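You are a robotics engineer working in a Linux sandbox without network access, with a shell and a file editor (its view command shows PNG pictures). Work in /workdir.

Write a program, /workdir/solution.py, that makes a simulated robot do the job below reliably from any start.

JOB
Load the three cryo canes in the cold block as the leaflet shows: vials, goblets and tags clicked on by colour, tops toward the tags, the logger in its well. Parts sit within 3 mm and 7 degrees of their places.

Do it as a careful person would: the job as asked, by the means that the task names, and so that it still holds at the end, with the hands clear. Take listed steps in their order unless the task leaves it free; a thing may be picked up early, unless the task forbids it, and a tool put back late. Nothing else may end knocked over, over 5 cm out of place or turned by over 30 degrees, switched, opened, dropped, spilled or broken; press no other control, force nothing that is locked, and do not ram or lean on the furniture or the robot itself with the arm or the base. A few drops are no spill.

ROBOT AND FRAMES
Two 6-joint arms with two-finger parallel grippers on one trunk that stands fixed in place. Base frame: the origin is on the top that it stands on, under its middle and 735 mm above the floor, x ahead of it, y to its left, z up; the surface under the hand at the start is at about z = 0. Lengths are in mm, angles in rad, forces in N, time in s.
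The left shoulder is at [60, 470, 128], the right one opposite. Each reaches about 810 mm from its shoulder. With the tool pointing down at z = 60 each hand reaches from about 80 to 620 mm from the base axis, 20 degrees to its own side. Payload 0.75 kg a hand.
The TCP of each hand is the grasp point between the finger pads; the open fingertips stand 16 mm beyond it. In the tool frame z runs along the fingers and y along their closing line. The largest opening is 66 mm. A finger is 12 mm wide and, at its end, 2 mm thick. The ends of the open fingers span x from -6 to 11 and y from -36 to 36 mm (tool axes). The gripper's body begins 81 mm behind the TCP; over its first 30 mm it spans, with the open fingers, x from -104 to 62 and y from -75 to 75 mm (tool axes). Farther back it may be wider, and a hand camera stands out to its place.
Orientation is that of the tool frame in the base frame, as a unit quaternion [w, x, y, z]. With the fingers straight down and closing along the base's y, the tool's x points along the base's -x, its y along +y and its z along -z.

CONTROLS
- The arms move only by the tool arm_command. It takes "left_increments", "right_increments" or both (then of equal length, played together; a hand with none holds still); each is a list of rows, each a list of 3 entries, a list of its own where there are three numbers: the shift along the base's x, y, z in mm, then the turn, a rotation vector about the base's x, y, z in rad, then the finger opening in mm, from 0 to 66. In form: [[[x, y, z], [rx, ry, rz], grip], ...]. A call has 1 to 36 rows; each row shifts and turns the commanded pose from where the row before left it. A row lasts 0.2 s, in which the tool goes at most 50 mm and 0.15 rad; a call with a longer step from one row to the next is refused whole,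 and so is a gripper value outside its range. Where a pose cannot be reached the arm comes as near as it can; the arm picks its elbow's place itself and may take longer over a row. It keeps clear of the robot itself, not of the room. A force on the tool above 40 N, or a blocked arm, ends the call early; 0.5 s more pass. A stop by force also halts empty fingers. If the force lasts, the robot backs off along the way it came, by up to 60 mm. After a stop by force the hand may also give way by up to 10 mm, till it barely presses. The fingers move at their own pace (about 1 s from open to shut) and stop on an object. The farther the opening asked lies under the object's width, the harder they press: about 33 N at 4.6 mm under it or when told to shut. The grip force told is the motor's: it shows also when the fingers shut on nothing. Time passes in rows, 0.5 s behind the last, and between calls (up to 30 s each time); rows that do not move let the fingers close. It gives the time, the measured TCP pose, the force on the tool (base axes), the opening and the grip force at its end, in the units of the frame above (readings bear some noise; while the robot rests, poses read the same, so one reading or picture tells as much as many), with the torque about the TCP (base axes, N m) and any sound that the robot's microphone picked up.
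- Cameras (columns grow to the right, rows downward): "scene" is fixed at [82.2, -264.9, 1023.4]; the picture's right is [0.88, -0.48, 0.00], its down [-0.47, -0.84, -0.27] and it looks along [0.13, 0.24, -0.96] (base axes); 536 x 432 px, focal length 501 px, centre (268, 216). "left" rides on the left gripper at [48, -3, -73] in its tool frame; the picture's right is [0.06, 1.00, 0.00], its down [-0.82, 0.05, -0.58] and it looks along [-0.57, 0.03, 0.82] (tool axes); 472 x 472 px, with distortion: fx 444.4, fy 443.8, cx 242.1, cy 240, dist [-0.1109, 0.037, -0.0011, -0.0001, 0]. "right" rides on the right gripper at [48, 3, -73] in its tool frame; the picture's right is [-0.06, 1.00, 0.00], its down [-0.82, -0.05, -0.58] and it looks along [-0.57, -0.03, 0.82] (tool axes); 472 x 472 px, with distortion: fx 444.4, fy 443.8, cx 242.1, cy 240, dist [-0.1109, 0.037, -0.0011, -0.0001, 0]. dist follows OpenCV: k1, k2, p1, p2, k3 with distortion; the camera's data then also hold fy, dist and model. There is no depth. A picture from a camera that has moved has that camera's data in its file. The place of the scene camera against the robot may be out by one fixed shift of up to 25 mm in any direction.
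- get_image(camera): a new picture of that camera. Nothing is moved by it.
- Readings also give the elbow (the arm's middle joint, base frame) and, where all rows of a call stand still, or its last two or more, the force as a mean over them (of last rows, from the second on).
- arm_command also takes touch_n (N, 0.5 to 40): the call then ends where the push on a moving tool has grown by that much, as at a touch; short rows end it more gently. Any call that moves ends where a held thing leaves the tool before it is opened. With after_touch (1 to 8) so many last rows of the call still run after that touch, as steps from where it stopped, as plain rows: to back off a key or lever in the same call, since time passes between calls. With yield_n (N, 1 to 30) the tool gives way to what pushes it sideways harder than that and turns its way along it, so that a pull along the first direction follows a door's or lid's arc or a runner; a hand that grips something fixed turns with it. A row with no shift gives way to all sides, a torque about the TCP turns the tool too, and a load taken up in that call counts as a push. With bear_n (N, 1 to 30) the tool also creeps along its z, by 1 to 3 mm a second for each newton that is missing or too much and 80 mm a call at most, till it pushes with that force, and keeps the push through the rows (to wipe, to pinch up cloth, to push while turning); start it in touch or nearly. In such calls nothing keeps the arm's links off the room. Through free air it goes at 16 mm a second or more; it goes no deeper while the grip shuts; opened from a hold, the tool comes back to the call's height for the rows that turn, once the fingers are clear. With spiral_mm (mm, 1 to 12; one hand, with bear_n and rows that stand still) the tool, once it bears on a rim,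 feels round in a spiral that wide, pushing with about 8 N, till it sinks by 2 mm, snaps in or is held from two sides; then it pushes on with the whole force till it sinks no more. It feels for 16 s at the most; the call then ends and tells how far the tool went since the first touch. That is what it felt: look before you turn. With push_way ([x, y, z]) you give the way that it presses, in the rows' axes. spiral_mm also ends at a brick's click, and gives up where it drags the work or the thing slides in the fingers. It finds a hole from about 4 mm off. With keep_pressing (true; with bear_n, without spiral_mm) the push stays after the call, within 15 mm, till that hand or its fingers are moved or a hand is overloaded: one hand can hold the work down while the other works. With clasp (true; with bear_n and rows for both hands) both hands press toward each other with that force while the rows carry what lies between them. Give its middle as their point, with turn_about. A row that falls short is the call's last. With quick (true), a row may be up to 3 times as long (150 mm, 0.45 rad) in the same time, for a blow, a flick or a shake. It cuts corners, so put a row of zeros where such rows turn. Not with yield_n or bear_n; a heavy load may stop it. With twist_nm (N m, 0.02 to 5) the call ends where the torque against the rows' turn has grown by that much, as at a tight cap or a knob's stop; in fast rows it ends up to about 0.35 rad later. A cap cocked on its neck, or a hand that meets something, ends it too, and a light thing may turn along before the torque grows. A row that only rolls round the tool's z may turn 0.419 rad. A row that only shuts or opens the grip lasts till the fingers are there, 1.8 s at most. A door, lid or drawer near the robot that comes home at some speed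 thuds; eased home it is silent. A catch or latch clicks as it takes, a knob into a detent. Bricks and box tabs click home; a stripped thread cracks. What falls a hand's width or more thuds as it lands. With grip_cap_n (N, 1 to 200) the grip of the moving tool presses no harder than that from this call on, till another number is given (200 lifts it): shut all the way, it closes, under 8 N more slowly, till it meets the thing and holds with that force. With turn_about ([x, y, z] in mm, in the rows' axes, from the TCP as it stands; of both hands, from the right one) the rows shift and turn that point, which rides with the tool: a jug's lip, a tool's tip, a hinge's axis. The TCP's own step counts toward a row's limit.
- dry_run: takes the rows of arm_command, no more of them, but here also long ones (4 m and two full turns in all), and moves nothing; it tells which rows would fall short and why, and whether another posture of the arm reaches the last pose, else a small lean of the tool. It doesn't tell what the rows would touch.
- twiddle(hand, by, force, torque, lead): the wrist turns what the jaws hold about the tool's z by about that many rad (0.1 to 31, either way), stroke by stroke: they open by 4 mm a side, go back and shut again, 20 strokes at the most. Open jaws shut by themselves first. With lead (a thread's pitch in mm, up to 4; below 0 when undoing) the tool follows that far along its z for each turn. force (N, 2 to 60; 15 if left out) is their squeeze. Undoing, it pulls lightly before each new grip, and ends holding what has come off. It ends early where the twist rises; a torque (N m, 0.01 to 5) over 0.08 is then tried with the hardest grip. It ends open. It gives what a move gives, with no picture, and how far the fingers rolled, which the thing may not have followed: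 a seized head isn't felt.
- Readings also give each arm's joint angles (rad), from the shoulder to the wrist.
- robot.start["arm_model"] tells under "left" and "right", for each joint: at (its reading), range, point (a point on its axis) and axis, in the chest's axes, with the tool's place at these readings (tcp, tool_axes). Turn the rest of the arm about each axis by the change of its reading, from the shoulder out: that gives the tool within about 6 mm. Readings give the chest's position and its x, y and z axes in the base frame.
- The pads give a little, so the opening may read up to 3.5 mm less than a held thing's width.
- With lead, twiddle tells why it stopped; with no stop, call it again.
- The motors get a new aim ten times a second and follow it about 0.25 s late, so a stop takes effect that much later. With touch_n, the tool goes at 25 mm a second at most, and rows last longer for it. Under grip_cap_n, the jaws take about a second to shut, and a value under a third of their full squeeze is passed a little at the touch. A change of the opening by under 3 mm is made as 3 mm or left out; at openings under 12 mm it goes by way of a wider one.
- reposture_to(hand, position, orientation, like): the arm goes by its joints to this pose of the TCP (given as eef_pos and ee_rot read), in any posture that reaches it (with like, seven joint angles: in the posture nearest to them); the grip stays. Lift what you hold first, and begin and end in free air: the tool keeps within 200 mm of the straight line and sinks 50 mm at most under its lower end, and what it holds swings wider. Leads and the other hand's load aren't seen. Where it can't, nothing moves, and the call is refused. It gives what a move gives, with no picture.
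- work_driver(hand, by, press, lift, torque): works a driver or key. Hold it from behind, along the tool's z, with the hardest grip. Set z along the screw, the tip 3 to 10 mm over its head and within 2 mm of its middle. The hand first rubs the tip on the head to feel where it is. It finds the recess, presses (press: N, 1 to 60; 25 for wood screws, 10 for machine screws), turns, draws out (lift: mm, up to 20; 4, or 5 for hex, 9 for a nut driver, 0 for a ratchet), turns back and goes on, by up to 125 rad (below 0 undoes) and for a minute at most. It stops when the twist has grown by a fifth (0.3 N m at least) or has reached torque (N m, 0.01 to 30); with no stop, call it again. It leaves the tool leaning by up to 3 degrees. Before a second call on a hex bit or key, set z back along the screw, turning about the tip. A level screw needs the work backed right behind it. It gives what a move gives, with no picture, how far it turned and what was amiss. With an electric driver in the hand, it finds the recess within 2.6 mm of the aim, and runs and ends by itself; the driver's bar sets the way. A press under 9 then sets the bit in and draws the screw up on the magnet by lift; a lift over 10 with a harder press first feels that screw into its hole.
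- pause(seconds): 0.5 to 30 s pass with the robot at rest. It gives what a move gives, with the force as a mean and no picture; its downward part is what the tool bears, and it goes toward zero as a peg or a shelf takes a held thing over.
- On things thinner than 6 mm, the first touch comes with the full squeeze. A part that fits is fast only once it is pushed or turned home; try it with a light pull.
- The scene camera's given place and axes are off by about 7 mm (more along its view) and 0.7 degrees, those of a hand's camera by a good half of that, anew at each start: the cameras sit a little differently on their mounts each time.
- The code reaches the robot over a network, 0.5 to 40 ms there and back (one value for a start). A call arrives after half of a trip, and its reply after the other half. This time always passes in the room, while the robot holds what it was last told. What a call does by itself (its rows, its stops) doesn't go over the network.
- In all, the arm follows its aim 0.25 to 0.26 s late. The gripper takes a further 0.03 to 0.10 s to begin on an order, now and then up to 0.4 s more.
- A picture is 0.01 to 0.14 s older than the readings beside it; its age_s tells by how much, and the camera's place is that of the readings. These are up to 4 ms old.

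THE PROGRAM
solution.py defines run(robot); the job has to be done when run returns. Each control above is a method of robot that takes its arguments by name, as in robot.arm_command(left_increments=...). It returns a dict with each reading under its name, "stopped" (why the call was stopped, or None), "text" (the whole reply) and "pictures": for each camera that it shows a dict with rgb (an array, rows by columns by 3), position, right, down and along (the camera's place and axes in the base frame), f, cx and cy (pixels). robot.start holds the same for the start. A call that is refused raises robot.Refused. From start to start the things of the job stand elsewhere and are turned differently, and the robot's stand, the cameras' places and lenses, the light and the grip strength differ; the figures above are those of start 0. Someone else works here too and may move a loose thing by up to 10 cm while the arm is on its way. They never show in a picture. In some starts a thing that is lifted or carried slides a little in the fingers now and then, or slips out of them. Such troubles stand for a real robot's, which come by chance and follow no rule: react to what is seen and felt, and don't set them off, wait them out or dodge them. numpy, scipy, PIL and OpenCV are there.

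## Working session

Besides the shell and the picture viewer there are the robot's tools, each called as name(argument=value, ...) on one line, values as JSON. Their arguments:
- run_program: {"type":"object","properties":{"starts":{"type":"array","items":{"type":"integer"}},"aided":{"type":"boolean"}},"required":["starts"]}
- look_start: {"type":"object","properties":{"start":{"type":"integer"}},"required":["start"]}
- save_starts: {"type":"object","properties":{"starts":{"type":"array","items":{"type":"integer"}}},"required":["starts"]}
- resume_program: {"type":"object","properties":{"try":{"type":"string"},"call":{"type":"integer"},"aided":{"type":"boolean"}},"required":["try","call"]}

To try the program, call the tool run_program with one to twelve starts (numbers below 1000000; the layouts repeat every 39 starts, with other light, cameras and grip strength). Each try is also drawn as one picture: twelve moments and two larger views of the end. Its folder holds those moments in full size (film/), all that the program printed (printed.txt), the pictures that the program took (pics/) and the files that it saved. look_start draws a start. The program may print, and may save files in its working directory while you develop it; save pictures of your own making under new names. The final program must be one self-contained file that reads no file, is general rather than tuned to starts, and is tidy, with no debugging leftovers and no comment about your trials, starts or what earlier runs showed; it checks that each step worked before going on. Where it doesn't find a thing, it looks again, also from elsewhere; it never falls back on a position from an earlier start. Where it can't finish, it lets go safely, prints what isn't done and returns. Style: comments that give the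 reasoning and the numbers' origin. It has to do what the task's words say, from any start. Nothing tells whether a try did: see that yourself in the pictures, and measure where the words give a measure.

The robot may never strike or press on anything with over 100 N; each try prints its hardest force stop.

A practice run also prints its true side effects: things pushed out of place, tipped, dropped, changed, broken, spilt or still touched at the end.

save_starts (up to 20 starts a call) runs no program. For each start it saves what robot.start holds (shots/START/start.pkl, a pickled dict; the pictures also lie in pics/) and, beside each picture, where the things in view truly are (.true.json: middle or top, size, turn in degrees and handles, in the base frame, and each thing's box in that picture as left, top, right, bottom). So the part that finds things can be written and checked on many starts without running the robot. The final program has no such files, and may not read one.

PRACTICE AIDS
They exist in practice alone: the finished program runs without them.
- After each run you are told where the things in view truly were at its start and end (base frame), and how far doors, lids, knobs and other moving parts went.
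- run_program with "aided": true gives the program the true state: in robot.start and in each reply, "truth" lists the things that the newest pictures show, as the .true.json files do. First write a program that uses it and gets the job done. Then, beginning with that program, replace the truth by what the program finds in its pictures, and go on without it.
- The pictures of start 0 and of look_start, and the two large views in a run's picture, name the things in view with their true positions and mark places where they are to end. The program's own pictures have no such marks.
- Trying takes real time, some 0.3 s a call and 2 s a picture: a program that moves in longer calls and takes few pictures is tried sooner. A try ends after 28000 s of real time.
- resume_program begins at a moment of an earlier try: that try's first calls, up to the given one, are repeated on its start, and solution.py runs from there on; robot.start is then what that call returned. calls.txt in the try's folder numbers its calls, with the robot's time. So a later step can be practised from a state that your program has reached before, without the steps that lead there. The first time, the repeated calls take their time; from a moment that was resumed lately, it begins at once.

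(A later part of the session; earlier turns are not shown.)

run_program(starts=[1,12], aided=true)

```text
start 1: the program ran to its end; ended at 111 s after 100 calls; force stops 0; side effects: none; picture: runs/009_start1/film.png
truly, at the start (base frame, mm): red cane middle [325.0, -225.0, 22.0], turned 180.0 degrees; blue cane middle [325.0, -265.0, 22.0], turned 180.0 degrees; green cane middle [325.0, -185.0, 22.0], turned 180.0 degrees; temperature logger middle [456.0, -85.0, 31.0], turned -12.0 degrees; red vial middle [176.0, 268.0, 14.0], turned 76.0 degrees; red vial middle [272.0, 315.0, 14.0], turned 90.0 degrees; red vial middle [314.0, 235.0, 14.0], turned -90.0 degrees; red vial middle [338.0, 344.0, 14.0], turned 2.0 degrees; red vial middle [398.0, 315.0, 14.0], turned -90.0 degrees; blue vial middle [223.0, 360.0, 14.0], turned 165.0 degrees; blue vial middle [272.0, 235.0, 14.0], turned -90.0 degrees; blue vial middle [288.0, 396.0, 14.0], turned -153.0 degrees; blue vial middle [356.0, 235.0, 14.0], turned 90.0 degrees; blue vial middle [402.0, 204.0, 14.0], turned 25.0 degrees; straw goblet middle [397.0, -315.0, 14.0], turned 180.0 degrees; red tag middle [349.0, 127.0, 15.0], turned 42.0 degrees
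truly, at the end (base frame, mm): red cane middle [325.0, -225.0, 22.0], turned 180.0 degrees; blue cane middle [325.0, -265.0, 22.0], turned 180.0 degrees; green cane middle [325.0, -185.0, 22.0], turned 180.0 degrees; temperature logger middle [456.0, -85.0, 31.0], turned -12.0 degrees; red vial middle [176.0, 268.0, 14.0], turned 76.0 degrees; red vial middle [272.0, 315.0, 14.0], turned 90.0 degrees; red vial middle [314.0, 235.0, 14.0], turned -90.0 degrees; red vial middle [338.0, 344.0, 14.0], turned 2.0 degrees; red vial middle [398.0, 315.0, 14.0], turned -90.0 degrees; blue vial middle [223.0, 360.0, 14.0], turned 165.0 degrees; blue vial middle [272.0, 235.0, 14.0], turned -90.0 degrees; blue vial middle [288.0, 396.0, 14.0], turned -153.0 degrees; blue vial middle [356.0, 235.0, 14.0], turned 90.0 degrees; blue vial middle [402.0, 204.0, 14.0], turned 25.0 degrees; straw goblet middle [245.0, -369.0, 13.0], turned 95.0 degrees; straw goblet middle [397.0, -315.0, 14.0], turned 180.0 degrees
arrive [ 0.99  0.99 -1.31] [-1.75 -0.39  5.24 -3.22 -4.11 -0.04]
left [359.05 155.69 188.05] 0.9 414 [ 0.19  3.06 -1.75  0.25  0.35  0.09] [1.58 2.45 1.93 0.34 0.37 0.3 ]
   arrive [-0.41 -1.43  1.27] [ 3.2  -0.09 -4.5   1.32  2.78  2.74]
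left [359.28 282.44 192.37] 0.92 488 [ 2.1   0.04 -0.18 -0.06 -0.   -0.11] [1.82 1.56 1.37 0.32 0.34 0.32]
   arrive [-2.42  1.12 -0.75] [-2.47 -7.23 13.04  1.09 -3.53  3.67]
left [349.97 403.   201.27] 0.87 370 [ 0.78  0.31 -0.25  0.14  0.1   0.03] [1.47 1.39 1.01 0.27 0.27 0.25]
   arrive [0.37 1.27 0.59] [-5.91 -0.55 -1.33 -2.35  2.45 -6.12]
left [173.75 414.31 204.  ] 0.78 562 [ 0.3  -0.26  1.07  0.04  0.28  0.07] [1.69 1.55 1.66 0.33 0.39 0.29]
   arrive [-0.24 -1.31  0.63] [ 1.13  1.39 -4.34  3.2   0.63  1.23]
left [165.77 294.37 201.52] 0.86 929 [-1.01  0.66 -1.16  0.11 -0.05  0.25] [1.35 1.47 1.1  0.3  0.29 0.28]
   arrive [-0.63 -1.8   0.45] [ 1.72  3.88 -6.96  3.23  3.1   6.64]
left [242.04 119.14  76.68] 0.99 949 [ 0.47 -0.28  1.48 -0.03  0.27 -0.23] [1.44 1.81 1.37 0.39 0.35 0.4 ]
   settle [-0.49 -0.76 -0.17] 0.52 3
   settle [-1.08 -0.53 -0.36] 0.74 1
left [240.97 119.99  61.86] 0.98 795 [ 0.25 -0.2  -0.4  -0.    0.1  -0.1 ] [0.5  0.91 0.38 0.11 0.16 0.08]
   arrive [ 1.25 -0.01 -0.46] [-0.65  3.6  -2.77 -2.96 -0.73  4.14]
left [314.45 250.08  50.55] 0.88 471 [-0.76  0.14  0.1   0.23 -0.13 -0.02] [1.27 1.27 1.02 0.28 0.31 0.3 ]
   settle [-0.01 -0.35  0.21] 0.38 0
   settle [-0.12 -0.27  0.32] 0.55 0
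left [313.95 249.8   38.41] 0.87 400 [ 0.01  0.06  0.1   0.01 -0.05 -0.02] [0.55 0.45 0.41 0.16 0.18 0.1 ]
   arrive [-1.   -0.37  0.07] [ 3.4   2.13 -2.54 -0.86  6.52  3.88]
left [298.69 300.82  51.41] 0.81 361 [-0.68  0.98  0.21  0.    0.26 -0.08] [2.09 1.71 1.07 0.43 0.45 0.55]
   settle [0.18 0.4  0.02] 0.44 0
   settle [-0.02  0.33  0.1 ] 0.48 0
left [300.18 300.36  38.11] 0.82 348 [ 0.16 -0.   -0.01  0.   -0.03  0.04] [0.39 0.47 0.38 0.15 0.11 0.09]
   arrive [-0.54 -0.46  1.64] [ 4.57  0.37 -5.72 -3.48  8.44  8.14]
[[-0.66  0.97  0.46  0.92 -0.14 -2.45]
 [ 0.   -2.   -1.92 -7.99 -8.03 -0.  ]
 [ 2.51  5.14  4.17  3.09  5.15  2.52]
 [ 0.    0.95  0.8  -0.    0.05 -0.  ]]
[[ -6.91 -17.57  -0.61   0.05   0.17   0.96]
 [ -0.7    1.76  -0.4   -0.07   0.11   0.01]
 [ -2.1   -9.04   0.67  41.04 -51.74   8.08]
 [  0.36   0.55  -3.11  -0.28  -0.27  -0.21]
 [  0.    -0.26  -0.26   0.08   0.24   0.  ]
 [ -0.14   0.28   0.5    0.4   -0.29  -0.03]
 [ -0.06   0.39  -0.01   0.02   0.08  -0.06]]
real 89 cpu 7 at 20:52:23

start 12: the program ran to its end; ended at 115 s after 105 calls; force stops 0; side effects: none; picture: runs/009_start12/film.png
truly, at the start (base frame, mm): red cane middle [325.0, -425.0, 22.0], turned 180.0 degrees; blue cane middle [325.0, -465.0, 22.0], turned 180.0 degrees; green cane middle [325.0, -385.0, 22.0], turned 180.0 degrees; temperature logger middle [475.0, -312.0, 31.0], turned -101.0 degrees; red vial middle [194.0, 53.0, 14.0], turned -89.0 degrees; red vial middle [272.0, 115.0, 14.0], turned 90.0 degrees; red vial middle [314.0, 35.0, 14.0], turned -90.0 degrees; red vial middle [356.0, 115.0, 14.0], turned -90.0 degrees; red vial middle [404.0, 210.0, 12.0], turned 86.0 degrees; blue vial middle [231.0, 173.0, 14.0], turned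 20.0 degrees; blue vial middle [272.0, 17.0, 14.0], turned -83.0 degrees; blue vial middle [319.0, 198.0, 14.0], turned -50.0 degrees; blue vial middle [356.0, 35.0, 14.0], turned 90.0 degrees; blue vial middle [447.0, 29.0, 14.0], turned 90.0 degrees; straw goblet middle [245.0, -616.0, 6.0], turned 37.0 degrees; straw goblet middle [424.0, -543.0, 14.0], turned -156.0 degrees
truly, at the end (base frame, mm): red cane middle [325.0, -425.0, 22.0], turned 180.0 degrees; blue cane middle [325.0, -465.0, 22.0], turned 180.0 degrees; green cane middle [325.0, -385.0, 22.0], turned 180.0 degrees; temperature logger middle [475.0, -312.0, 31.0], turned -101.0 degrees; red vial middle [194.0, 53.0, 14.0], turned -89.0 degrees; red vial middle [272.0, 115.0, 14.0], turned 90.0 degrees; red vial middle [314.0, 35.0, 14.0], turned -90.0 degrees; red vial middle [356.0, 115.0, 14.0], turned -90.0 degrees; red vial middle [404.0, 210.0, 12.0], turned 86.0 degrees; blue vial middle [231.0, 173.0, 14.0], turned 20.0 degrees; blue vial middle [272.0, 17.0, 14.0], turned -83.0 degrees; blue vial middle [319.0, 198.0, 14.0], turned -50.0 degrees; blue vial middle [356.0, 35.0, 14.0], turned 90.0 degrees; blue vial middle [447.0, 29.0, 14.0], turned 90.0 degrees; straw goblet middle [245.0, -616.0, 6.0], turned 37.0 degrees; straw goblet middle [424.0, -543.0, 14.0], turned -156.0 degrees
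18  -0.11   0.24   0.04]
 [  0.     0.21  -0.74   0.01  -0.23   0.  ]
 [  0.11  -0.42   0.08  -0.3   -0.22  -0.07]
 [ -0.02   0.56   0.13   0.06  -0.2    0.03]]
   arrive [-0.91 -0.34 -0.89] [ 0.48  1.57  0.59  3.51 -0.39 -0.3 ]
left [210.51 239.77 160.53] 0.91 1893 [-3.35  1.86 -2.62 -1.24  0.9  -0.49] [ 9.21  7.93 11.72  3.21  2.72  2.74]
   arrive [3.   2.79 0.73] [-8.15 -4.17  4.27  1.06 -1.39 -7.19]
left [330.97 231.32 128.32] 0.87 680 [ 0.59  0.34  0.98  0.08 -0.17  0.05] [1.08 1.68 1.1  0.25 0.27 0.26]
   arrive [-0.48 -0.76  2.51] [ 1.84 -5.04 -1.03  0.21 -0.98 -0.12]
left [342.34 333.69 166.79] 0.92 582 [ 0.86 -0.89  0.77 -0.07 -0.02  0.03] [1.13 0.97 0.99 0.21 0.22 0.22]
   arrive [ 0.67 -0.35 -0.15] [ 0.66  4.56 -6.41 -1.96  3.48 -5.96]
left [359.42 423.33 200.15] 0.74 286 [-0.37  0.54 -0.42  0.02  0.21 -0.14] [1.35 1.36 1.39 0.31 0.32 0.29]
   arrive [-0.2  -2.15 -0.86] [ 0.33  5.25 -3.78  5.7  -2.61  6.37]
left [189.2  433.31 199.23] 0.79 550 [ 0.04  0.15 -0.7   0.09  0.15  0.02] [1.44 1.58 1.6  0.37 0.34 0.3 ]
   arrive [-2.13  2.52  0.48] [  4.56 -11.41  17.28  -3.12  -3.96   3.87]
left [175.49 303.89 200.21] 0.89 956 [-0.8   0.32 -1.31  0.02 -0.09 -0.06] [1.33 1.36 1.24 0.32 0.3  0.29]
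   arrive [-0.43  0.67 -0.86] [ 1.08  0.91  1.43 -2.33  1.86 -4.49]
left [314.17 249.15  49.21] 0.89 437 [ 0.9  -0.36  0.73  0.03  0.04  0.09] [1.3  1.49 1.19 0.32 0.34 0.36]
   settle [-0.8  -0.79 -1.04] 0.96 8
   settle [-1.12 -0.31 -0.12] 1.24 8
left [314.01 249.71  36.32] 0.89 362 [ 0.05  0.03  0.02  0.06  0.   -0.04] [0.56 0.44 0.41 0.16 0.18 0.1 ]
   arrive [-1.01 -2.2   0.09] [ 5.27  4.09 -6.62 -1.34  2.4  -2.01]
left [297.72 298.74  49.76] 0.83 353 [ 0.6   0.39 -0.03  0.03  0.01  0.1 ] [2.12 1.88 1.14 0.47 0.41 0.57]
   settle [-0.95  0.04  0.59] 0.48 3
   settle [-0.65 -1.42  0.43] 1.04 8
left [300.4  299.31  37.42] 0.83 341 [ 0.05  0.06 -0.04  0.    0.02 -0.01] [0.39 0.47 0.39 0.16 0.12 0.09]
   arrive [-1.75  1.36  1.96] [-2.64 -6.22 -1.9  -3.32  7.59 -3.7 ]
[[ 0.85  1.66 -0.06  0.48  0.61  1.08]
 [ 0.   -2.21 -1.93 -8.   -8.04 -0.  ]
 [-1.15  4.3   4.28  4.16  2.81  3.04]
 [ 0.    1.13  0.76 -0.   -0.   -0.  ]]
[[ 17.56   8.05  -0.14   0.02  -0.08  -0.15]
 [ -0.05   1.1   -0.24   0.07  -0.17   0.03]
 [ -3.61  -3.71   9.94  27.79 -21.29 -17.25]
 [  1.1    0.99  -2.71   0.35  -1.07  -0.06]
 [  0.    -0.04  -0.13  -0.08  -0.01   0.  ]
 [ -0.21  -0.04   0.31  -0.03   0.09   0.04]
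 [  0.24   0.19  -0.06   0.01   0.03   0.01]]
real 91 cpu 8 at 20:52:23
```

run_program(starts=[0,2,3,5,8,11,14,16,21,23,27,34], aided=true)

```text
start 0: the program ran to its end; ended at 145 s after 143 calls; force stops 0; side effects: none; picture: runs/010_start0/film.png
truly, at the start (base frame, mm): red cane middle [325.0, -325.0, 22.0], turned 180.0 degrees; blue cane middle [325.0, -365.0, 22.0], turned 180.0 degrees; green cane middle [325.0, -285.0, 22.0], turned 180.0 degrees; temperature logger middle [419.0, -230.0, 31.0], turned -72.0 degrees; red vial middle [180.0, 167.0, 14.0], turned -125.0 degrees; red vial middle [272.0, 215.0, 14.0], turned 90.0 degrees; red vial middle [314.0, 135.0, 14.0], turned -90.0 degrees; red vial middle [382.0, 223.0, 14.0], turned 108.0 degrees; red vial middle [425.0, 197.0, 14.0], turned 102.0 degrees; blue vial middle [175.0, 255.0, 14.0], turned -23.0 degrees; blue vial middle [273.0, 120.0, 14.0], turned 90.0 degrees; blue vial middle [314.0, 215.0, 14.0], turned -90.0 degrees; blue vial middle [379.0, 141.0, 14.0], turned 86.0 degrees; blue vial middle [456.0, 141.0, 14.0], turned -21.0 degrees; straw goblet middle [397.0, -415.0, 14.0], turned 180.0 degrees; red tag middle [365.0, 15.0, 15.0], turned -90.0 degrees
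truly, at the end (base frame, mm): red cane middle [325.0, -325.0, 22.0], turned 180.0 degrees; blue cane middle [325.0, -365.0, 22.0], turned 180.0 degrees; green cane middle [325.0, -285.0, 22.0], turned 180.0 degrees; temperature logger middle [419.0, -230.0, 31.0], turned -72.0 degrees; red vial middle [180.0, 167.0, 14.0], turned -125.0 degrees; red vial middle [272.0, 215.0, 14.0], turned 90.0 degrees; red vial middle [314.0, 135.0, 14.0], turned -90.0 degrees; red vial middle [382.0, 223.0, 14.0], turned 108.0 degrees; red vial middle [425.0, 197.0, 14.0], turned 102.0 degrees; blue vial middle [175.0, 255.0, 14.0], turned -23.0 degrees; blue vial middle [273.0, 120.0, 14.0], turned 90.0 degrees; blue vial middle [314.0, 215.0, 14.0], turned -90.0 degrees; blue vial middle [379.0, 141.0, 14.0], turned 86.0 degrees; blue vial middle [456.0, 141.0, 14.0], turned -21.0 degrees; straw goblet middle [243.0, -424.0, 14.0], turned 35.0 degrees; straw goblet middle [397.0, -415.0, 14.0], turned 180.0 degrees
35 1.23 2.19] [ -3.73   2.2  -10.68  -4.15   9.09  -1.31]
left [330.93 203.47 174.2 ] 0.9 761 [ 0.66 -0.38  0.85 -0.09  0.16  0.14] [1.11 1.71 1.04 0.25 0.27 0.25]
   arrive [1.28 0.2  1.13] [-2.    0.32 -5.06 -0.98  0.74 -1.18]
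left [355.32 300.97 202.96] 0.92 487 [-0.   -0.33  0.6  -0.23  0.06 -0.06] [1.22 1.   0.92 0.22 0.24 0.22]
   arrive [-0.33 -0.63  0.6 ] [ 1.66  5.99 -7.72  0.92 10.33 -1.25]
left [344.54 415.   215.43] 0.9 457 [ 0.3   0.    0.8  -0.02  0.04  0.07] [1.39 1.21 1.19 0.27 0.28 0.24]
   arrive [ 1.66  0.92 -2.53] [-12.94   2.75   6.34   2.56  -7.93  -7.5 ]
left [175.62 434.89 210.69] 0.78 575 [ 0.63 -0.18 -0.6   0.07  0.14  0.05] [1.58 1.64 1.9  0.4  0.39 0.31]
   arrive [-1.3   0.16 -0.11] [ 4.53  3.17 -1.14 -0.71  5.95 -3.49]
left [165.92 308.07 213.83] 0.9 1027 [ 0.34  0.82 -0.21  0.   -0.    0.06] [1.26 1.36 1.1  0.29 0.29 0.28]
   arrive [-1.59  1.43  1.61] [ 3.02 -8.01  7.77 -2.46  0.34 -0.08]
left [239.21 121.43  73.33] 0.93 792 [ 1.04  0.16 -0.08 -0.1   0.28 -0.09] [1.33 1.54 1.38 0.34 0.31 0.34]
   settle [ 0.08  1.67 -2.53] 1.6 8
   settle [-0.47  1.9  -1.88] 4.81 8
left [240.26 123.28  59.57] 0.92 671 [ 0.38 -0.04 -0.01 -0.03  0.09  0.07] [0.47 1.52 0.36 0.12 0.17 0.08]
   arrive [-0.9   1.01 -1.34] [ 1.66 -2.44  8.27 -2.92 -5.17  6.24]
left [311.88 251.1   48.92] 0.88 455 [-0.57 -0.2   0.28  0.1  -0.2  -0.05] [1.29 1.76 1.09 0.29 0.32 0.3 ]
   settle [-1.38 -0.64 -0.9 ] 0.42 3
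   settle [-0.88 -0.21 -0.47] 0.77 4
left [314.14 250.35  37.78] 0.88 374 [-0.08  0.01 -0.12  0.03 -0.01  0.05] [0.49 0.42 0.38 0.16 0.17 0.09]
   arrive [-1.81  0.27 -0.11] [ 1.14 -5.43  7.49  3.69 -4.01 -7.55]
left [300.22 300.18  50.18] 0.85 336 [ 0.11  0.18  0.04 -0.1  -0.23 -0.26] [2.13 1.81 1.08 0.49 0.44 0.59]
   settle [ 0.47  0.33 -0.28] 0.47 5
   settle [-0.48 -0.3   0.27] 0.6 0
left [299.39 299.84  38.25] 0.84 309 [-0.08  0.08 -0.01  0.    0.02  0.08] [0.37 0.44 0.37 0.15 0.11 0.09]
   arrive [-0.79  0.51 -1.91] [-1.94 -0.22  6.62 -0.16 -3.09 -1.91]
[[ 2.23 -1.43 -1.34  1.19 -1.01  1.93]
 [ 0.   -2.01 -1.32 -7.99 -7.93 -0.  ]
 [ 1.19  5.05  3.98  2.83  2.74  4.88]
 [ 0.    0.95  1.02 -0.   -0.1  -0.  ]]
[[ -5.68   0.53   0.19  -0.01  -0.06  -0.14]
 [  0.4    0.2   -0.13   0.07  -0.13   0.06]
 [ -8.98  -0.5    3.57  49.42 -13.39  29.32]
 [ -1.21   0.38  -0.7    0.04  -0.71  -0.46]
 [  0.    -0.03  -0.12  -0.01   0.17   0.  ]
 [ -0.19   0.01   0.21   0.2   -0.07  -0.06]
 [ -0.     0.11   0.03  -0.01  -0.07   0.03]]
real 136 cpu 8 at 20:55:15

start 2: the program ran to its end; ended at 131 s after 128 calls; force stops 0; side effects: none; picture: runs/010_start2/film.png
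truly, at the start (base frame, mm): red cane middle [325.0, -325.0, 22.0], turned 180.0 degrees; blue cane middle [325.0, -365.0, 22.0], turned 180.0 degrees; green cane middle [325.0, -285.0, 22.0], turned 180.0 degrees; temperature logger middle [410.0, -212.0, 31.0], turned -4.0 degrees; red vial middle [137.0, 126.0, 6.0], turned -92.0 degrees; red vial middle [247.0, 297.0, 14.0], turned -169.0 degrees; red vial middle [314.0, 135.0, 14.0], turned -90.0 degrees; red vial middle [356.0, 215.0, 14.0], turned -90.0 degrees; red vial middle [407.0, 308.0, 12.0], turned 80.0 degrees; blue vial middle [196.0, 244.0, 14.0], turned 25.0 degrees; blue vial middle [272.0, 135.0, 14.0], turned -90.0 degrees; blue vial middle [296.0, 210.0, 14.0], turned -89.0 degrees; blue vial middle [356.0, 135.0, 14.0], turned 90.0 degrees; blue vial middle [398.0, 135.0, 14.0], turned -90.0 degrees; straw goblet middle [255.0, -493.0, 11.0], turned 117.0 degrees; straw goblet middle [403.0, -457.0, 14.0], turned 129.0 degrees
truly, at the end (base frame, mm): red cane middle [325.0, -325.0, 22.0], turned 180.0 degrees; blue cane middle [325.0, -365.0, 22.0], turned 180.0 degrees; green cane middle [325.0, -285.0, 22.0], turned 180.0 degrees; temperature logger middle [410.0, -212.0, 31.0], turned -4.0 degrees; red vial middle [137.0, 126.0, 6.0], turned -92.0 degrees; red vial middle [247.0, 297.0, 14.0], turned -169.0 degrees; red vial middle [314.0, 135.0, 14.0], turned -90.0 degrees; red vial middle [356.0, 215.0, 14.0], turned -90.0 degrees; red vial middle [407.0, 308.0, 12.0], turned 80.0 degrees; blue vial middle [196.0, 244.0, 14.0], turned 25.0 degrees; blue vial middle [272.0, 135.0, 14.0], turned -90.0 degrees; blue vial middle [296.0, 210.0, 14.0], turned -89.0 degrees; blue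 vial middle [356.0, 135.0, 14.0], turned 90.0 degrees; blue vial middle [398.0, 135.0, 14.0], turned -90.0 degrees; straw goblet middle [255.0, -493.0, 11.0], turned 117.0 degrees; straw goblet middle [403.0, -457.0, 14.0], turned 129.0 degrees
.13] [  2.14   0.72 -14.88   0.53  14.53   0.89]
left [335.95 202.45 175.38] 0.92 821 [ 0.36  0.57  0.83 -0.03 -0.03 -0.2 ] [1.14 1.83 1.08 0.26 0.28 0.25]
   arrive [ 1.02  2.46 -3.16] [-6.11 -0.29 11.96 -0.32 -6.99 -0.17]
left [363.76 305.77 196.08] 0.9 452 [ 0.9   0.06  0.12 -0.05  0.03 -0.04] [1.24 1.   0.93 0.22 0.24 0.22]
   arrive [-1.34  0.81 -1.47] [-0.28  2.43  5.15  0.    3.83 -3.13]
left [350.59 420.07 210.46] 0.77 326 [ 0.76  0.    0.73  0.05 -0.06  0.08] [1.38 1.2  1.17 0.27 0.28 0.24]
   arrive [-0.66  4.36 -0.35] [-9.14 -5.57  9.44 -3.87  5.77 -3.2 ]
left [180.7  439.76 211.23] 0.76 539 [ 0.33  0.05  0.54 -0.04  0.1  -0.06] [1.59 1.63 1.84 0.4  0.39 0.31]
   arrive [1.33 0.07 2.38] [-4.01  0.12 -8.58 -0.45  6.94 -4.42]
left [175.11 306.13 213.22] 0.9 1029 [-0.03  0.51 -0.3  -0.01  0.03  0.09] [1.26 1.36 1.11 0.29 0.29 0.28]
   arrive [-3.88  0.52  0.73] [  6.94 -11.32  15.93   0.09  -9.04   9.47]
left [237.67 121.09  74.8 ] 0.97 850 [ 0.89  0.24  0.31 -0.15  0.3  -0.14] [1.32 1.54 1.36 0.34 0.31 0.34]
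   settle [-1.25  0.97 -0.68] 2.42 8
   settle [-1.4  -0.47  1.55] 1.35 8
left [240.92 118.76  62.35] 0.96 746 [ 0.25 -0.07 -0.21  0.02  0.08  0.01] [0.45 1.52 0.34 0.11 0.15 0.07]
   arrive [ 0.41 -2.05  3.41] [  0.4    1.85 -14.63   3.73  11.79  -2.  ]
left [313.4  250.68  48.36] 0.88 449 [-0.03 -0.98 -0.05  0.11 -0.13 -0.03] [1.3  1.78 1.09 0.29 0.31 0.3 ]
   settle [-2.77 -0.26 -1.14] 0.95 8
   settle [ 0.24 -1.05  1.06] 0.96 2
left [313.39 250.16  37.59] 0.84 383 [ 0.   -0.1   0.08  0.01 -0.01  0.03] [0.49 0.42 0.38 0.16 0.17 0.09]
   arrive [-2.29  0.1  -2.25] [ 4.51 -2.33 11.05  0.08 -8.77  2.95]
left [296.9  301.07  48.84] 0.83 335 [-0.25  0.43  0.02  0.06 -0.   -0.27] [2.18 1.87 1.11 0.5  0.44 0.6 ]
   settle [-0.26  0.08 -0.77] 0.46 8
   settle [-2.01 -0.33  0.82] 2.11 8
left [300.13 301.37  37.79] 0.79 313 [ 0.4  -0.25  0.14 -0.02  0.01  0.01] [0.37 0.44 0.37 0.15 0.11 0.09]
   arrive [-4.29 -0.37 -3.65] [ 3.17 -4.84 16.43 -3.06  1.63  1.03]
[[-1.29  1.2  -0.96  0.   -2.63 -1.95]
 [ 0.   -2.6  -0.99 -8.   -7.9   0.  ]
 [ 1.77  2.5   2.42  4.    3.24  5.73]
 [ 0.    1.41  0.87  0.   -0.05  0.  ]]
[[ -2.94 -15.37  -0.15  -0.04  -0.08   0.14]
 [ -0.52   0.93  -0.47   0.06  -0.07  -0.07]
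 [  9.36  -2.99   3.78  -6.73  -1.15 -26.7 ]
 [  1.41   0.05  -2.05   0.13  -0.43  -0.89]
 [  0.    -0.13   0.39  -0.03   0.31   0.  ]
 [ -0.21   0.08   0.22   0.16  -0.19   0.05]
 [  0.28  -0.18   0.11   0.03   0.04  -0.07]]
real 125 cpu 9 at 20:55:37

start 3: the program ran to its end; ended at 123 s after 116 calls; force stops 0; side effects: none; picture: runs/010_start3/film.png
truly, at the start (base frame, mm): red cane middle [325.0, -225.0, 22.0], turned 180.0 degrees; blue cane middle [325.0, -265.0, 22.0], turned 180.0 degrees; green cane middle [325.0, -185.0, 22.0], turned 180.0 degrees; temperature logger middle [383.0, 1.0, 31.0], turned -148.0 degrees; red vial middle [162.0, 256.0, 12.0], turned 178.0 degrees; red vial middle [257.0, 377.0, 14.0], turned -161.0 degrees; red vial middle [314.0, 235.0, 14.0], turned -90.0 degrees; red vial middle [356.0, 315.0, 14.0], turned -90.0 degrees; red vial middle [388.0, 376.0, 14.0], turned -119.0 degrees; blue vial middle [194.0, 318.0, 14.0], turned 78.0 degrees; blue vial middle [272.0, 235.0, 14.0], turned -90.0 degrees; blue vial middle [301.0, 316.0, 14.0], turned -36.0 degrees; blue vial middle [356.0, 235.0, 14.0], turned 90.0 degrees; blue vial middle [398.0, 235.0, 14.0], turned -90.0 degrees; straw goblet middle [257.0, -315.0, 14.0], turned 180.0 degrees; straw goblet middle [397.0, -315.0, 14.0], turned 180.0 degrees
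truly, at the end (base frame, mm): red cane middle [325.0, -225.0, 22.0], turned 180.0 degrees; blue cane middle [325.0, -265.0, 22.0], turned 180.0 degrees; green cane middle [325.0, -185.0, 22.0], turned 180.0 degrees; temperature logger middle [383.0, 1.0, 31.0], turned -148.0 degrees; red vial middle [162.0, 256.0, 12.0], turned 178.0 degrees; red vial middle [257.0, 377.0, 14.0], turned -161.0 degrees; red vial middle [314.0, 235.0, 14.0], turned -90.0 degrees; red vial middle [356.0, 315.0, 14.0], turned -90.0 degrees; red vial middle [388.0, 376.0, 14.0], turned -119.0 degrees; blue vial middle [194.0, 318.0, 14.0], turned 78.0 degrees; blue vial middle [272.0, 235.0, 14.0], turned -90.0 degrees; blue vial middle [301.0, 316.0, 14.0], turned -36.0 degrees; blue vial middle [356.0, 235.0, 14.0], turned 90.0 degrees; blue vial middle [398.0, 235.0, 14.0], turned -90.0 degrees; straw goblet middle [257.0, -315.0, 14.0], turned 180.0 degrees; straw goblet middle [397.0, -315.0, 14.0], turned 180.0 degrees
[ 1.83  1.64 -0.76] [-4.7   2.17 -0.57 -2.    1.   -2.42]
left [358.32 147.83 187.73] 0.88 409 [ 0.09 -1.1  -0.35  0.01  0.31 -0.09] [1.52 2.15 1.63 0.31 0.35 0.27]
   arrive [ 0.39 -0.69  0.86] [-1.49 -2.95 -0.57  4.94 -4.21  2.65]
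left [386.84 261.54 200.24] 0.88 558 [ 1.71 -0.43 -0.37 -0.13 -0.06 -0.11] [1.54 1.4  1.01 0.27 0.28 0.24]
   arrive [-0.26 -1.26  0.18] [ 6.34 -2.73  1.59 -3.   -3.23  3.17]
left [352.88 395.97 201.27] 0.8 299 [ 0.77  0.09  1.22 -0.13  0.13  0.32] [1.85 1.58 1.37 0.32 0.36 0.32]
   arrive [ 0.19 -0.68 -0.21] [ 2.88  2.97 -0.96  0.68 -0.43 -0.41]
left [172.95 405.73 200.98] 0.81 564 [ 0.11 -1.19  1.83  0.05  0.35  0.2 ] [1.76 1.69 1.73 0.36 0.42 0.3 ]
   arrive [-1.02  1.23 -0.96] [ 2.04 -4.    7.63 -0.78 -2.6   3.08]
left [163.38 293.69 198.19] 0.87 954 [-0.06  0.76 -0.21  0.12  0.21  0.02] [1.41 1.57 1.1  0.31 0.3  0.29]
   arrive [-0.22  1.34  0.23] [-0.34 -1.17  0.91 -1.24  4.86  2.57]
left [242.42 118.97  75.07] 0.92 876 [ 1.3  -0.25 -0.36 -0.21  0.16 -0.04] [1.47 1.94 1.42 0.41 0.36 0.42]
   settle [ 0.67  0.2  -0.43] 0.45 4
   settle [ 0.75  0.41 -0.66] 0.91 1
left [241.37 120.28  62.07] 0.93 755 [-0.05 -0.03 -0.21 -0.01  0.05 -0.03] [0.5  0.96 0.39 0.12 0.17 0.08]
   arrive [-0.3  -2.53  0.25] [ 4.19  4.51 -6.38  3.16  2.13  2.99]
left [311.13 249.98  49.88] 0.84 453 [-1.64  0.48  0.49  0.12 -0.24 -0.06] [1.31 1.3  1.04 0.28 0.32 0.3 ]
   settle [-0.99 -0.9  -0.52] 0.45 3
   settle [-0.69  0.59 -0.91] 0.95 3
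left [313.97 250.14  38.14] 0.84 387 [ 0.01  0.09 -0.07 -0.03 -0.08  0.02] [0.58 0.47 0.44 0.17 0.2  0.1 ]
   arrive [-1.22 -1.88  0.21] [ 6.6  -2.7   2.14  1.49 -3.52  4.7 ]
left [300.13 301.18  49.7 ] 0.81 343 [ 0.31  1.18 -0.35  0.07 -0.15 -0.09] [2.07 1.71 1.08 0.43 0.45 0.55]
   settle [-0.53 -0.61 -1.3 ] 0.58 1
   settle [ 0.5   0.56 -0.44] 0.97 2
left [299.37 299.2   37.38] 0.78 284 [-0.01 -0.03 -0.22 -0.01  0.07 -0.04] [0.4  0.48 0.39 0.16 0.12 0.09]
   arrive [-0.38 -0.98  0.13] [10.17 -1.39  0.71 -6.64  0.4  12.11]
[[-3.3   0.24 -0.37  0.71 -1.13 -2.51]
 [ 0.   -2.15 -1.71 -7.99 -8.05  0.  ]
 [ 2.71  5.55  4.17  2.92  2.73  3.9 ]
 [ 0.    0.9   0.96 -0.   -0.05 -0.  ]]
[[  3.54   1.51  -0.57   0.01   0.02  -0.07]
 [  0.81   1.67   0.05  -0.01   0.06   0.14]
 [-20.28   0.39  -2.94  55.71  29.66  40.85]
 [ -3.82   0.6    0.3   -0.6    0.24   0.2 ]
 [  0.    -0.04  -0.49   0.15   0.27   0.  ]
 [  0.22   0.34  -0.07   0.22  -0.31  -0.09]
 [ -0.07   0.43  -0.43   0.    -0.02  -0.04]]
real 119 cpu 8 at 20:55:17

start 5: the program ran to its end; ended at 130 s after 124 calls; force stops 0; side effects: none; picture: runs/010_start5/film.png
truly, at the start (base frame, mm): red cane middle [325.0, -225.0, 22.0], turned 180.0 degrees; blue cane middle [325.0, -265.0, 22.0], turned 180.0 degrees; green cane middle [325.0, -185.0, 22.0], turned 180.0 degrees; temperature logger middle [434.0, -30.0, 31.0], turned 57.0 degrees; red vial middle [177.0, 236.0, 14.0], turned 145.0 degrees; red vial middle [272.0, 315.0, 14.0], turned 90.0 degrees; red vial middle [314.0, 235.0, 14.0], turned -90.0 degrees; red vial middle [356.0, 315.0, 14.0], turned -90.0 degrees; red vial middle [449.0, 318.0, 14.0], turned 36.0 degrees; blue vial middle [211.0, 368.0, 14.0], turned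 139.0 degrees; blue vial middle [272.0, 235.0, 14.0], turned -90.0 degrees; blue vial middle [314.0, 315.0, 14.0], turned -90.0 degrees; blue vial middle [356.0, 235.0, 14.0], turned 90.0 degrees; blue vial middle [449.0, 190.0, 14.0], turned 71.0 degrees; straw goblet middle [446.0, -355.0, 14.0], turned -161.0 degrees; red tag middle [368.0, 94.0, 15.0], turned -168.0 degrees
truly, at the end (base frame, mm): red cane middle [325.0, -225.0, 22.0], turned 180.0 degrees; blue cane middle [325.0, -265.0, 22.0], turned 180.0 degrees; green cane middle [325.0, -185.0, 22.0], turned 180.0 degrees; temperature logger middle [434.0, -30.0, 31.0], turned 57.0 degrees; red vial middle [177.0, 236.0, 14.0], turned 145.0 degrees; red vial middle [272.0, 315.0, 14.0], turned 90.0 degrees; red vial middle [314.0, 235.0, 14.0], turned -90.0 degrees; red vial middle [356.0, 315.0, 14.0], turned -90.0 degrees; red vial middle [449.0, 318.0, 14.0], turned 36.0 degrees; blue vial middle [211.0, 368.0, 14.0], turned 139.0 degrees; blue vial middle [272.0, 235.0, 14.0], turned -90.0 degrees; blue vial middle [314.0, 315.0, 14.0], turned -90.0 degrees; blue vial middle [356.0, 235.0, 14.0], turned 90.0 degrees; blue vial middle [449.0, 190.0, 14.0], turned 71.0 degrees; straw goblet middle [257.0, -315.0, 14.0], turned 180.0 degrees; straw goblet middle [446.0, -355.0, 14.0], turned -161.0 degrees
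1.8   1.17 -0.79] [ -3.73  12.14 -16.05  -2.33  13.94   3.25]
left [363.54 151.25 185.16] 0.91 406 [ 0.59  0.6  -0.18  0.07  0.14 -0.02] [1.48 2.4  1.85 0.34 0.35 0.3 ]
   arrive [-1.24 -0.09  0.72] [ 0.53 -4.1   3.27  2.54  0.22 -2.03]
left [359.98 282.61 187.37] 0.88 495 [ 0.43  0.11  0.46 -0.13 -0.05 -0.13] [1.89 1.65 1.44 0.33 0.35 0.34]
   arrive [-0.15 -1.41 -0.04] [ 4.26 -1.17  0.93  0.3  -2.29  4.58]
left [354.54 400.87 197.15] 0.86 359 [ 0.07  0.29  0.55 -0.02  0.06  0.11] [1.44 1.4  0.99 0.27 0.26 0.24]
   arrive [ 2.79  1.86 -1.02] [-12.87   6.66  -1.74  -4.85  -4.74 -14.41]
left [178.83 413.62 196.38] 0.79 495 [-0.01 -0.51  0.98  0.04  0.17  0.03] [1.71 1.58 1.67 0.33 0.39 0.3 ]
   arrive [-0.99 -0.06 -0.51] [ 2.63  2.97  0.69  1.45  2.78 -1.48]
left [167.7  293.37 194.29] 0.86 949 [-0.4   0.29 -1.68  0.13 -0.11  0.09] [1.36 1.51 1.12 0.31 0.3  0.28]
   arrive [-0.67  1.27 -0.48] [-2.27  0.6   0.92  4.24  5.43 -2.75]
left [239.48 118.1   78.68] 0.99 1006 [ 0.65 -0.13  0.75 -0.01  0.3  -0.1 ] [1.43 1.78 1.37 0.38 0.35 0.4 ]
   settle [-0.7  -0.95  0.99] 0.37 1
   settle [0.98 0.43 0.95] 0.95 6
left [241.07 120.41  63.28] 0.99 843 [ 0.2   0.01  0.06 -0.03  0.08 -0.09] [0.51 0.85 0.39 0.11 0.16 0.08]
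   arrive [-0.41 -1.85 -0.22] [ 6.24  1.29 -0.81 -2.47 -3.01  7.1 ]
left [313.45 249.34  50.59] 0.88 465 [-0.1  -0.2   0.14  0.14 -0.12 -0.  ] [1.27 1.25 1.02 0.28 0.31 0.3 ]
   settle [-1.08 -0.28  0.36] 0.78 8
   settle [-1.13 -0.33 -1.34] 0.8 2
left [313.65 249.81  37.55] 0.9 402 [ 0.04 -0.11  0.29 -0.01 -0.02 -0.05] [0.58 0.46 0.42 0.16 0.19 0.1 ]
   arrive [ 0.86 -0.97 -0.19] [-1.63  0.26  0.44  4.23 -6.49 -4.62]
left [298.09 300.66  49.07] 0.83 380 [-0.45  0.72 -0.04  0.03  0.01 -0.02] [2.07 1.7  1.09 0.43 0.46 0.54]
   settle [ 0.01 -0.7  -0.56] 0.4 3
   settle [-1.01 -0.27 -0.06] 0.71 7
left [299.8  299.57  38.27] 0.82 345 [0.   0.08 0.   0.02 0.02 0.01] [0.4  0.47 0.38 0.15 0.12 0.09]
   arrive [-1.13 -0.28 -0.18] [ 4.36 -6.69  6.18 -4.01 -3.54  7.84]
[[ 1.62  0.94 -1.87  0.67 -0.61  1.75]
 [ 0.   -2.11 -1.55 -8.   -7.9   0.  ]
 [ 5.    5.24  4.17  3.34  5.14  3.29]
 [ 0.    0.57  0.79 -0.   -0.04 -0.  ]]
[[ -4.45 -10.99  -0.29   0.05  -0.02   0.38]
 [ -0.33   0.22  -0.03   0.08  -0.06  -0.01]
 [  2.12  -1.64   1.65   8.09 -55.84  -0.57]
 [  0.84  -0.16  -1.33  -0.04   0.27  -0.35]
 [  0.     0.02   0.09   0.01  -0.09   0.  ]
 [ -0.21  -0.01   0.44   0.25  -0.28   0.  ]
 [ -0.03   0.3    0.01   0.03   0.02  -0.03]]
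real 125 cpu 8 at 20:54:58

start 8: the program ran to its end; ended at 132 s after 129 calls; force stops 0; side effects: none; picture: runs/010_start8/film.png
truly, at the start (base frame, mm): red cane middle [325.0, -325.0, 22.0], turned 180.0 degrees; blue cane middle [325.0, -365.0, 22.0], turned 180.0 degrees; green cane middle [325.0, -285.0, 22.0], turned 180.0 degrees; temperature logger middle [412.0, -162.0, 31.0], turned 119.0 degrees; red vial middle [172.0, 173.0, 14.0], turned 147.0 degrees; red vial middle [272.0, 215.0, 14.0], turned 90.0 degrees; red vial middle [314.0, 135.0, 14.0], turned -90.0 degrees; red vial middle [355.0, 257.0, 14.0], turned 138.0 degrees; red vial middle [438.0, 287.0, 14.0], turned 157.0 degrees; blue vial middle [156.0, 241.0, 6.0], turned -86.0 degrees; blue vial middle [272.0, 135.0, 14.0], turned -90.0 degrees; blue vial middle [291.0, 333.0, 6.0], turned 39.0 degrees; blue vial middle [356.0, 135.0, 14.0], turned 90.0 degrees; blue vial middle [449.0, 172.0, 14.0], turned -22.0 degrees; straw goblet middle [241.0, -431.0, 14.0], turned 41.0 degrees; straw goblet middle [397.0, -415.0, 14.0], turned 180.0 degrees
truly, at the end (base frame, mm): red cane middle [325.0, -325.0, 22.0], turned 180.0 degrees; blue cane middle [325.0, -365.0, 22.0], turned 180.0 degrees; green cane middle [325.0, -285.0, 22.0], turned 180.0 degrees; temperature logger middle [412.0, -162.0, 31.0], turned 119.0 degrees; red vial middle [172.0, 173.0, 14.0], turned 147.0 degrees; red vial middle [272.0, 215.0, 14.0], turned 90.0 degrees; red vial middle [314.0, 135.0, 14.0], turned -90.0 degrees; red vial middle [355.0, 257.0, 14.0], turned 138.0 degrees; red vial middle [438.0, 287.0, 14.0], turned 157.0 degrees; blue vial middle [156.0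, 241.0, 6.0], turned -86.0 degrees; blue vial middle [272.0, 135.0, 14.0], turned -90.0 degrees; blue vial middle [291.0, 333.0, 6.0], turned 39.0 degrees; blue vial middle [356.0, 135.0, 14.0], turned 90.0 degrees; blue vial middle [449.0, 172.0, 14.0], turned -22.0 degrees; straw goblet middle [241.0, -431.0, 14.0], turned 41.0 degrees; straw goblet middle [397.0, -415.0, 14.0], turned 180.0 degrees
7 ] [ 8.79  7.67 11.11  3.2   2.81  2.66]
   arrive [1.05 1.48 0.19] [-2.07  0.07 -0.71 -3.63  3.31  0.75]
left [336.06 203.36 174.65] 0.91 718 [0.08 0.81 0.95 0.03 0.06 0.03] [1.16 1.89 1.11 0.27 0.28 0.26]
   arrive [ 1.54 -1.54  0.24] [ -1.09   6.59 -11.53   2.85   2.1   -3.24]
left [362.95 298.73 202.3 ] 0.88 459 [ 0.55  0.19  0.03 -0.08  0.1  -0.12] [1.23 1.01 0.92 0.22 0.24 0.23]
   arrive [ 0.03 -0.98  1.52] [ 2.5   0.81 -6.64  0.21  4.47 -1.54]
left [351.73 414.48 216.15] 0.89 423 [0.51 0.11 0.77 0.01 0.12 0.05] [1.41 1.22 1.21 0.27 0.28 0.24]
   arrive [ 1.56  1.17 -1.12] [-7.12  3.45  1.81 -3.05 -1.33 -9.1 ]
left [182.06 433.01 213.52] 0.79 612 [-0.24 -0.43  1.   -0.05 -0.05  0.09] [1.58 1.62 1.81 0.39 0.38 0.3 ]
   arrive [ 0.34  1.32 -0.93] [-1.9   2.39  2.87 -1.4   3.57  0.4 ]
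left [173.51 305.   212.03] 0.87 1000 [-0.47  0.15 -0.79 -0.03 -0.13  0.01] [1.24 1.35 1.1  0.29 0.29 0.28]
   arrive [-1.15  0.86 -0.43] [ 0.14 -1.43  3.84  3.21  1.38 -0.6 ]
left [240.16 120.29  74.62] 0.98 849 [ 1.14  0.25  0.49 -0.17  0.34 -0.04] [1.31 1.52 1.37 0.34 0.31 0.34]
   settle [-0.19  0.35 -0.67] 0.82 8
   settle [-1.65  0.06 -0.66] 0.77 5
left [241.2  120.15  62.39] 0.97 736 [ 0.3  -0.   -0.13 -0.01  0.1  -0.01] [0.45 1.5  0.34 0.11 0.16 0.07]
   arrive [ 0.98  0.8  -0.65] [-2.7   0.55  1.49 -0.83 -2.11  1.21]
left [313.69 249.83  49.03] 0.86 429 [ 0.28 -1.03  0.16  0.13 -0.13 -0.12] [1.29 1.75 1.08 0.29 0.31 0.3 ]
   settle [-2.02 -0.48 -0.33] 0.48 4
   settle [-1.45  0.2  -0.2 ] 0.95 4
left [313.71 249.97  37.77] 0.83 371 [-0.04 -0.04 -0.29  0.06  0.02 -0.  ] [0.51 0.43 0.39 0.17 0.18 0.1 ]
   arrive [-1.44 -0.47  0.6 ] [ 2.13 -1.93  0.38  3.09  2.36 -8.17]
left [298.87 300.3   49.6 ] 0.86 351 [-0.13  0.25  0.03 -0.06 -0.22 -0.22] [2.16 1.85 1.11 0.5  0.45 0.6 ]
   settle [-0.19 -0.17 -0.24] 0.32 0
   settle [-1.18 -0.33 -0.84] 0.82 2
left [300.26 299.94  38.26] 0.84 331 [-0.06 -0.2  -0.04 -0.02  0.01  0.02] [0.36 0.43 0.37 0.15 0.11 0.09]
   arrive [0.31 0.69 1.94] [-0.05 -0.11 -6.4  -3.23  5.04  2.  ]
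[[ 2.05 -0.28 -1.27  0.   -0.79  1.45]
 [ 0.   -1.82 -1.67 -8.   -7.83 -0.  ]
 [ 2.21  5.78  4.9   4.    3.77  1.35]
 [ 0.    0.86  1.1   0.   -0.08 -0.  ]]
[[-5.26  3.48 -0.29  0.04  0.06  1.16]
 [-0.58  0.4  -0.31  0.02 -0.1  -0.03]
 [ 4.08 -1.47  4.   -1.38  3.72 57.85]
 [ 0.1   0.4  -1.32 -0.04 -1.21 -0.34]
 [ 0.   -0.21 -0.17  0.01  0.36  0.  ]
 [-0.12 -0.02 -0.   -0.06 -0.13 -0.13]
 [-0.02 -0.18 -0.04  0.   -0.04 -0.03]]
real 128 cpu 8 at 20:55:03

start 11: the program ran to its end; ended at 113 s after 101 calls; force stops 0; side effects: none; picture: runs/010_start11/film.png
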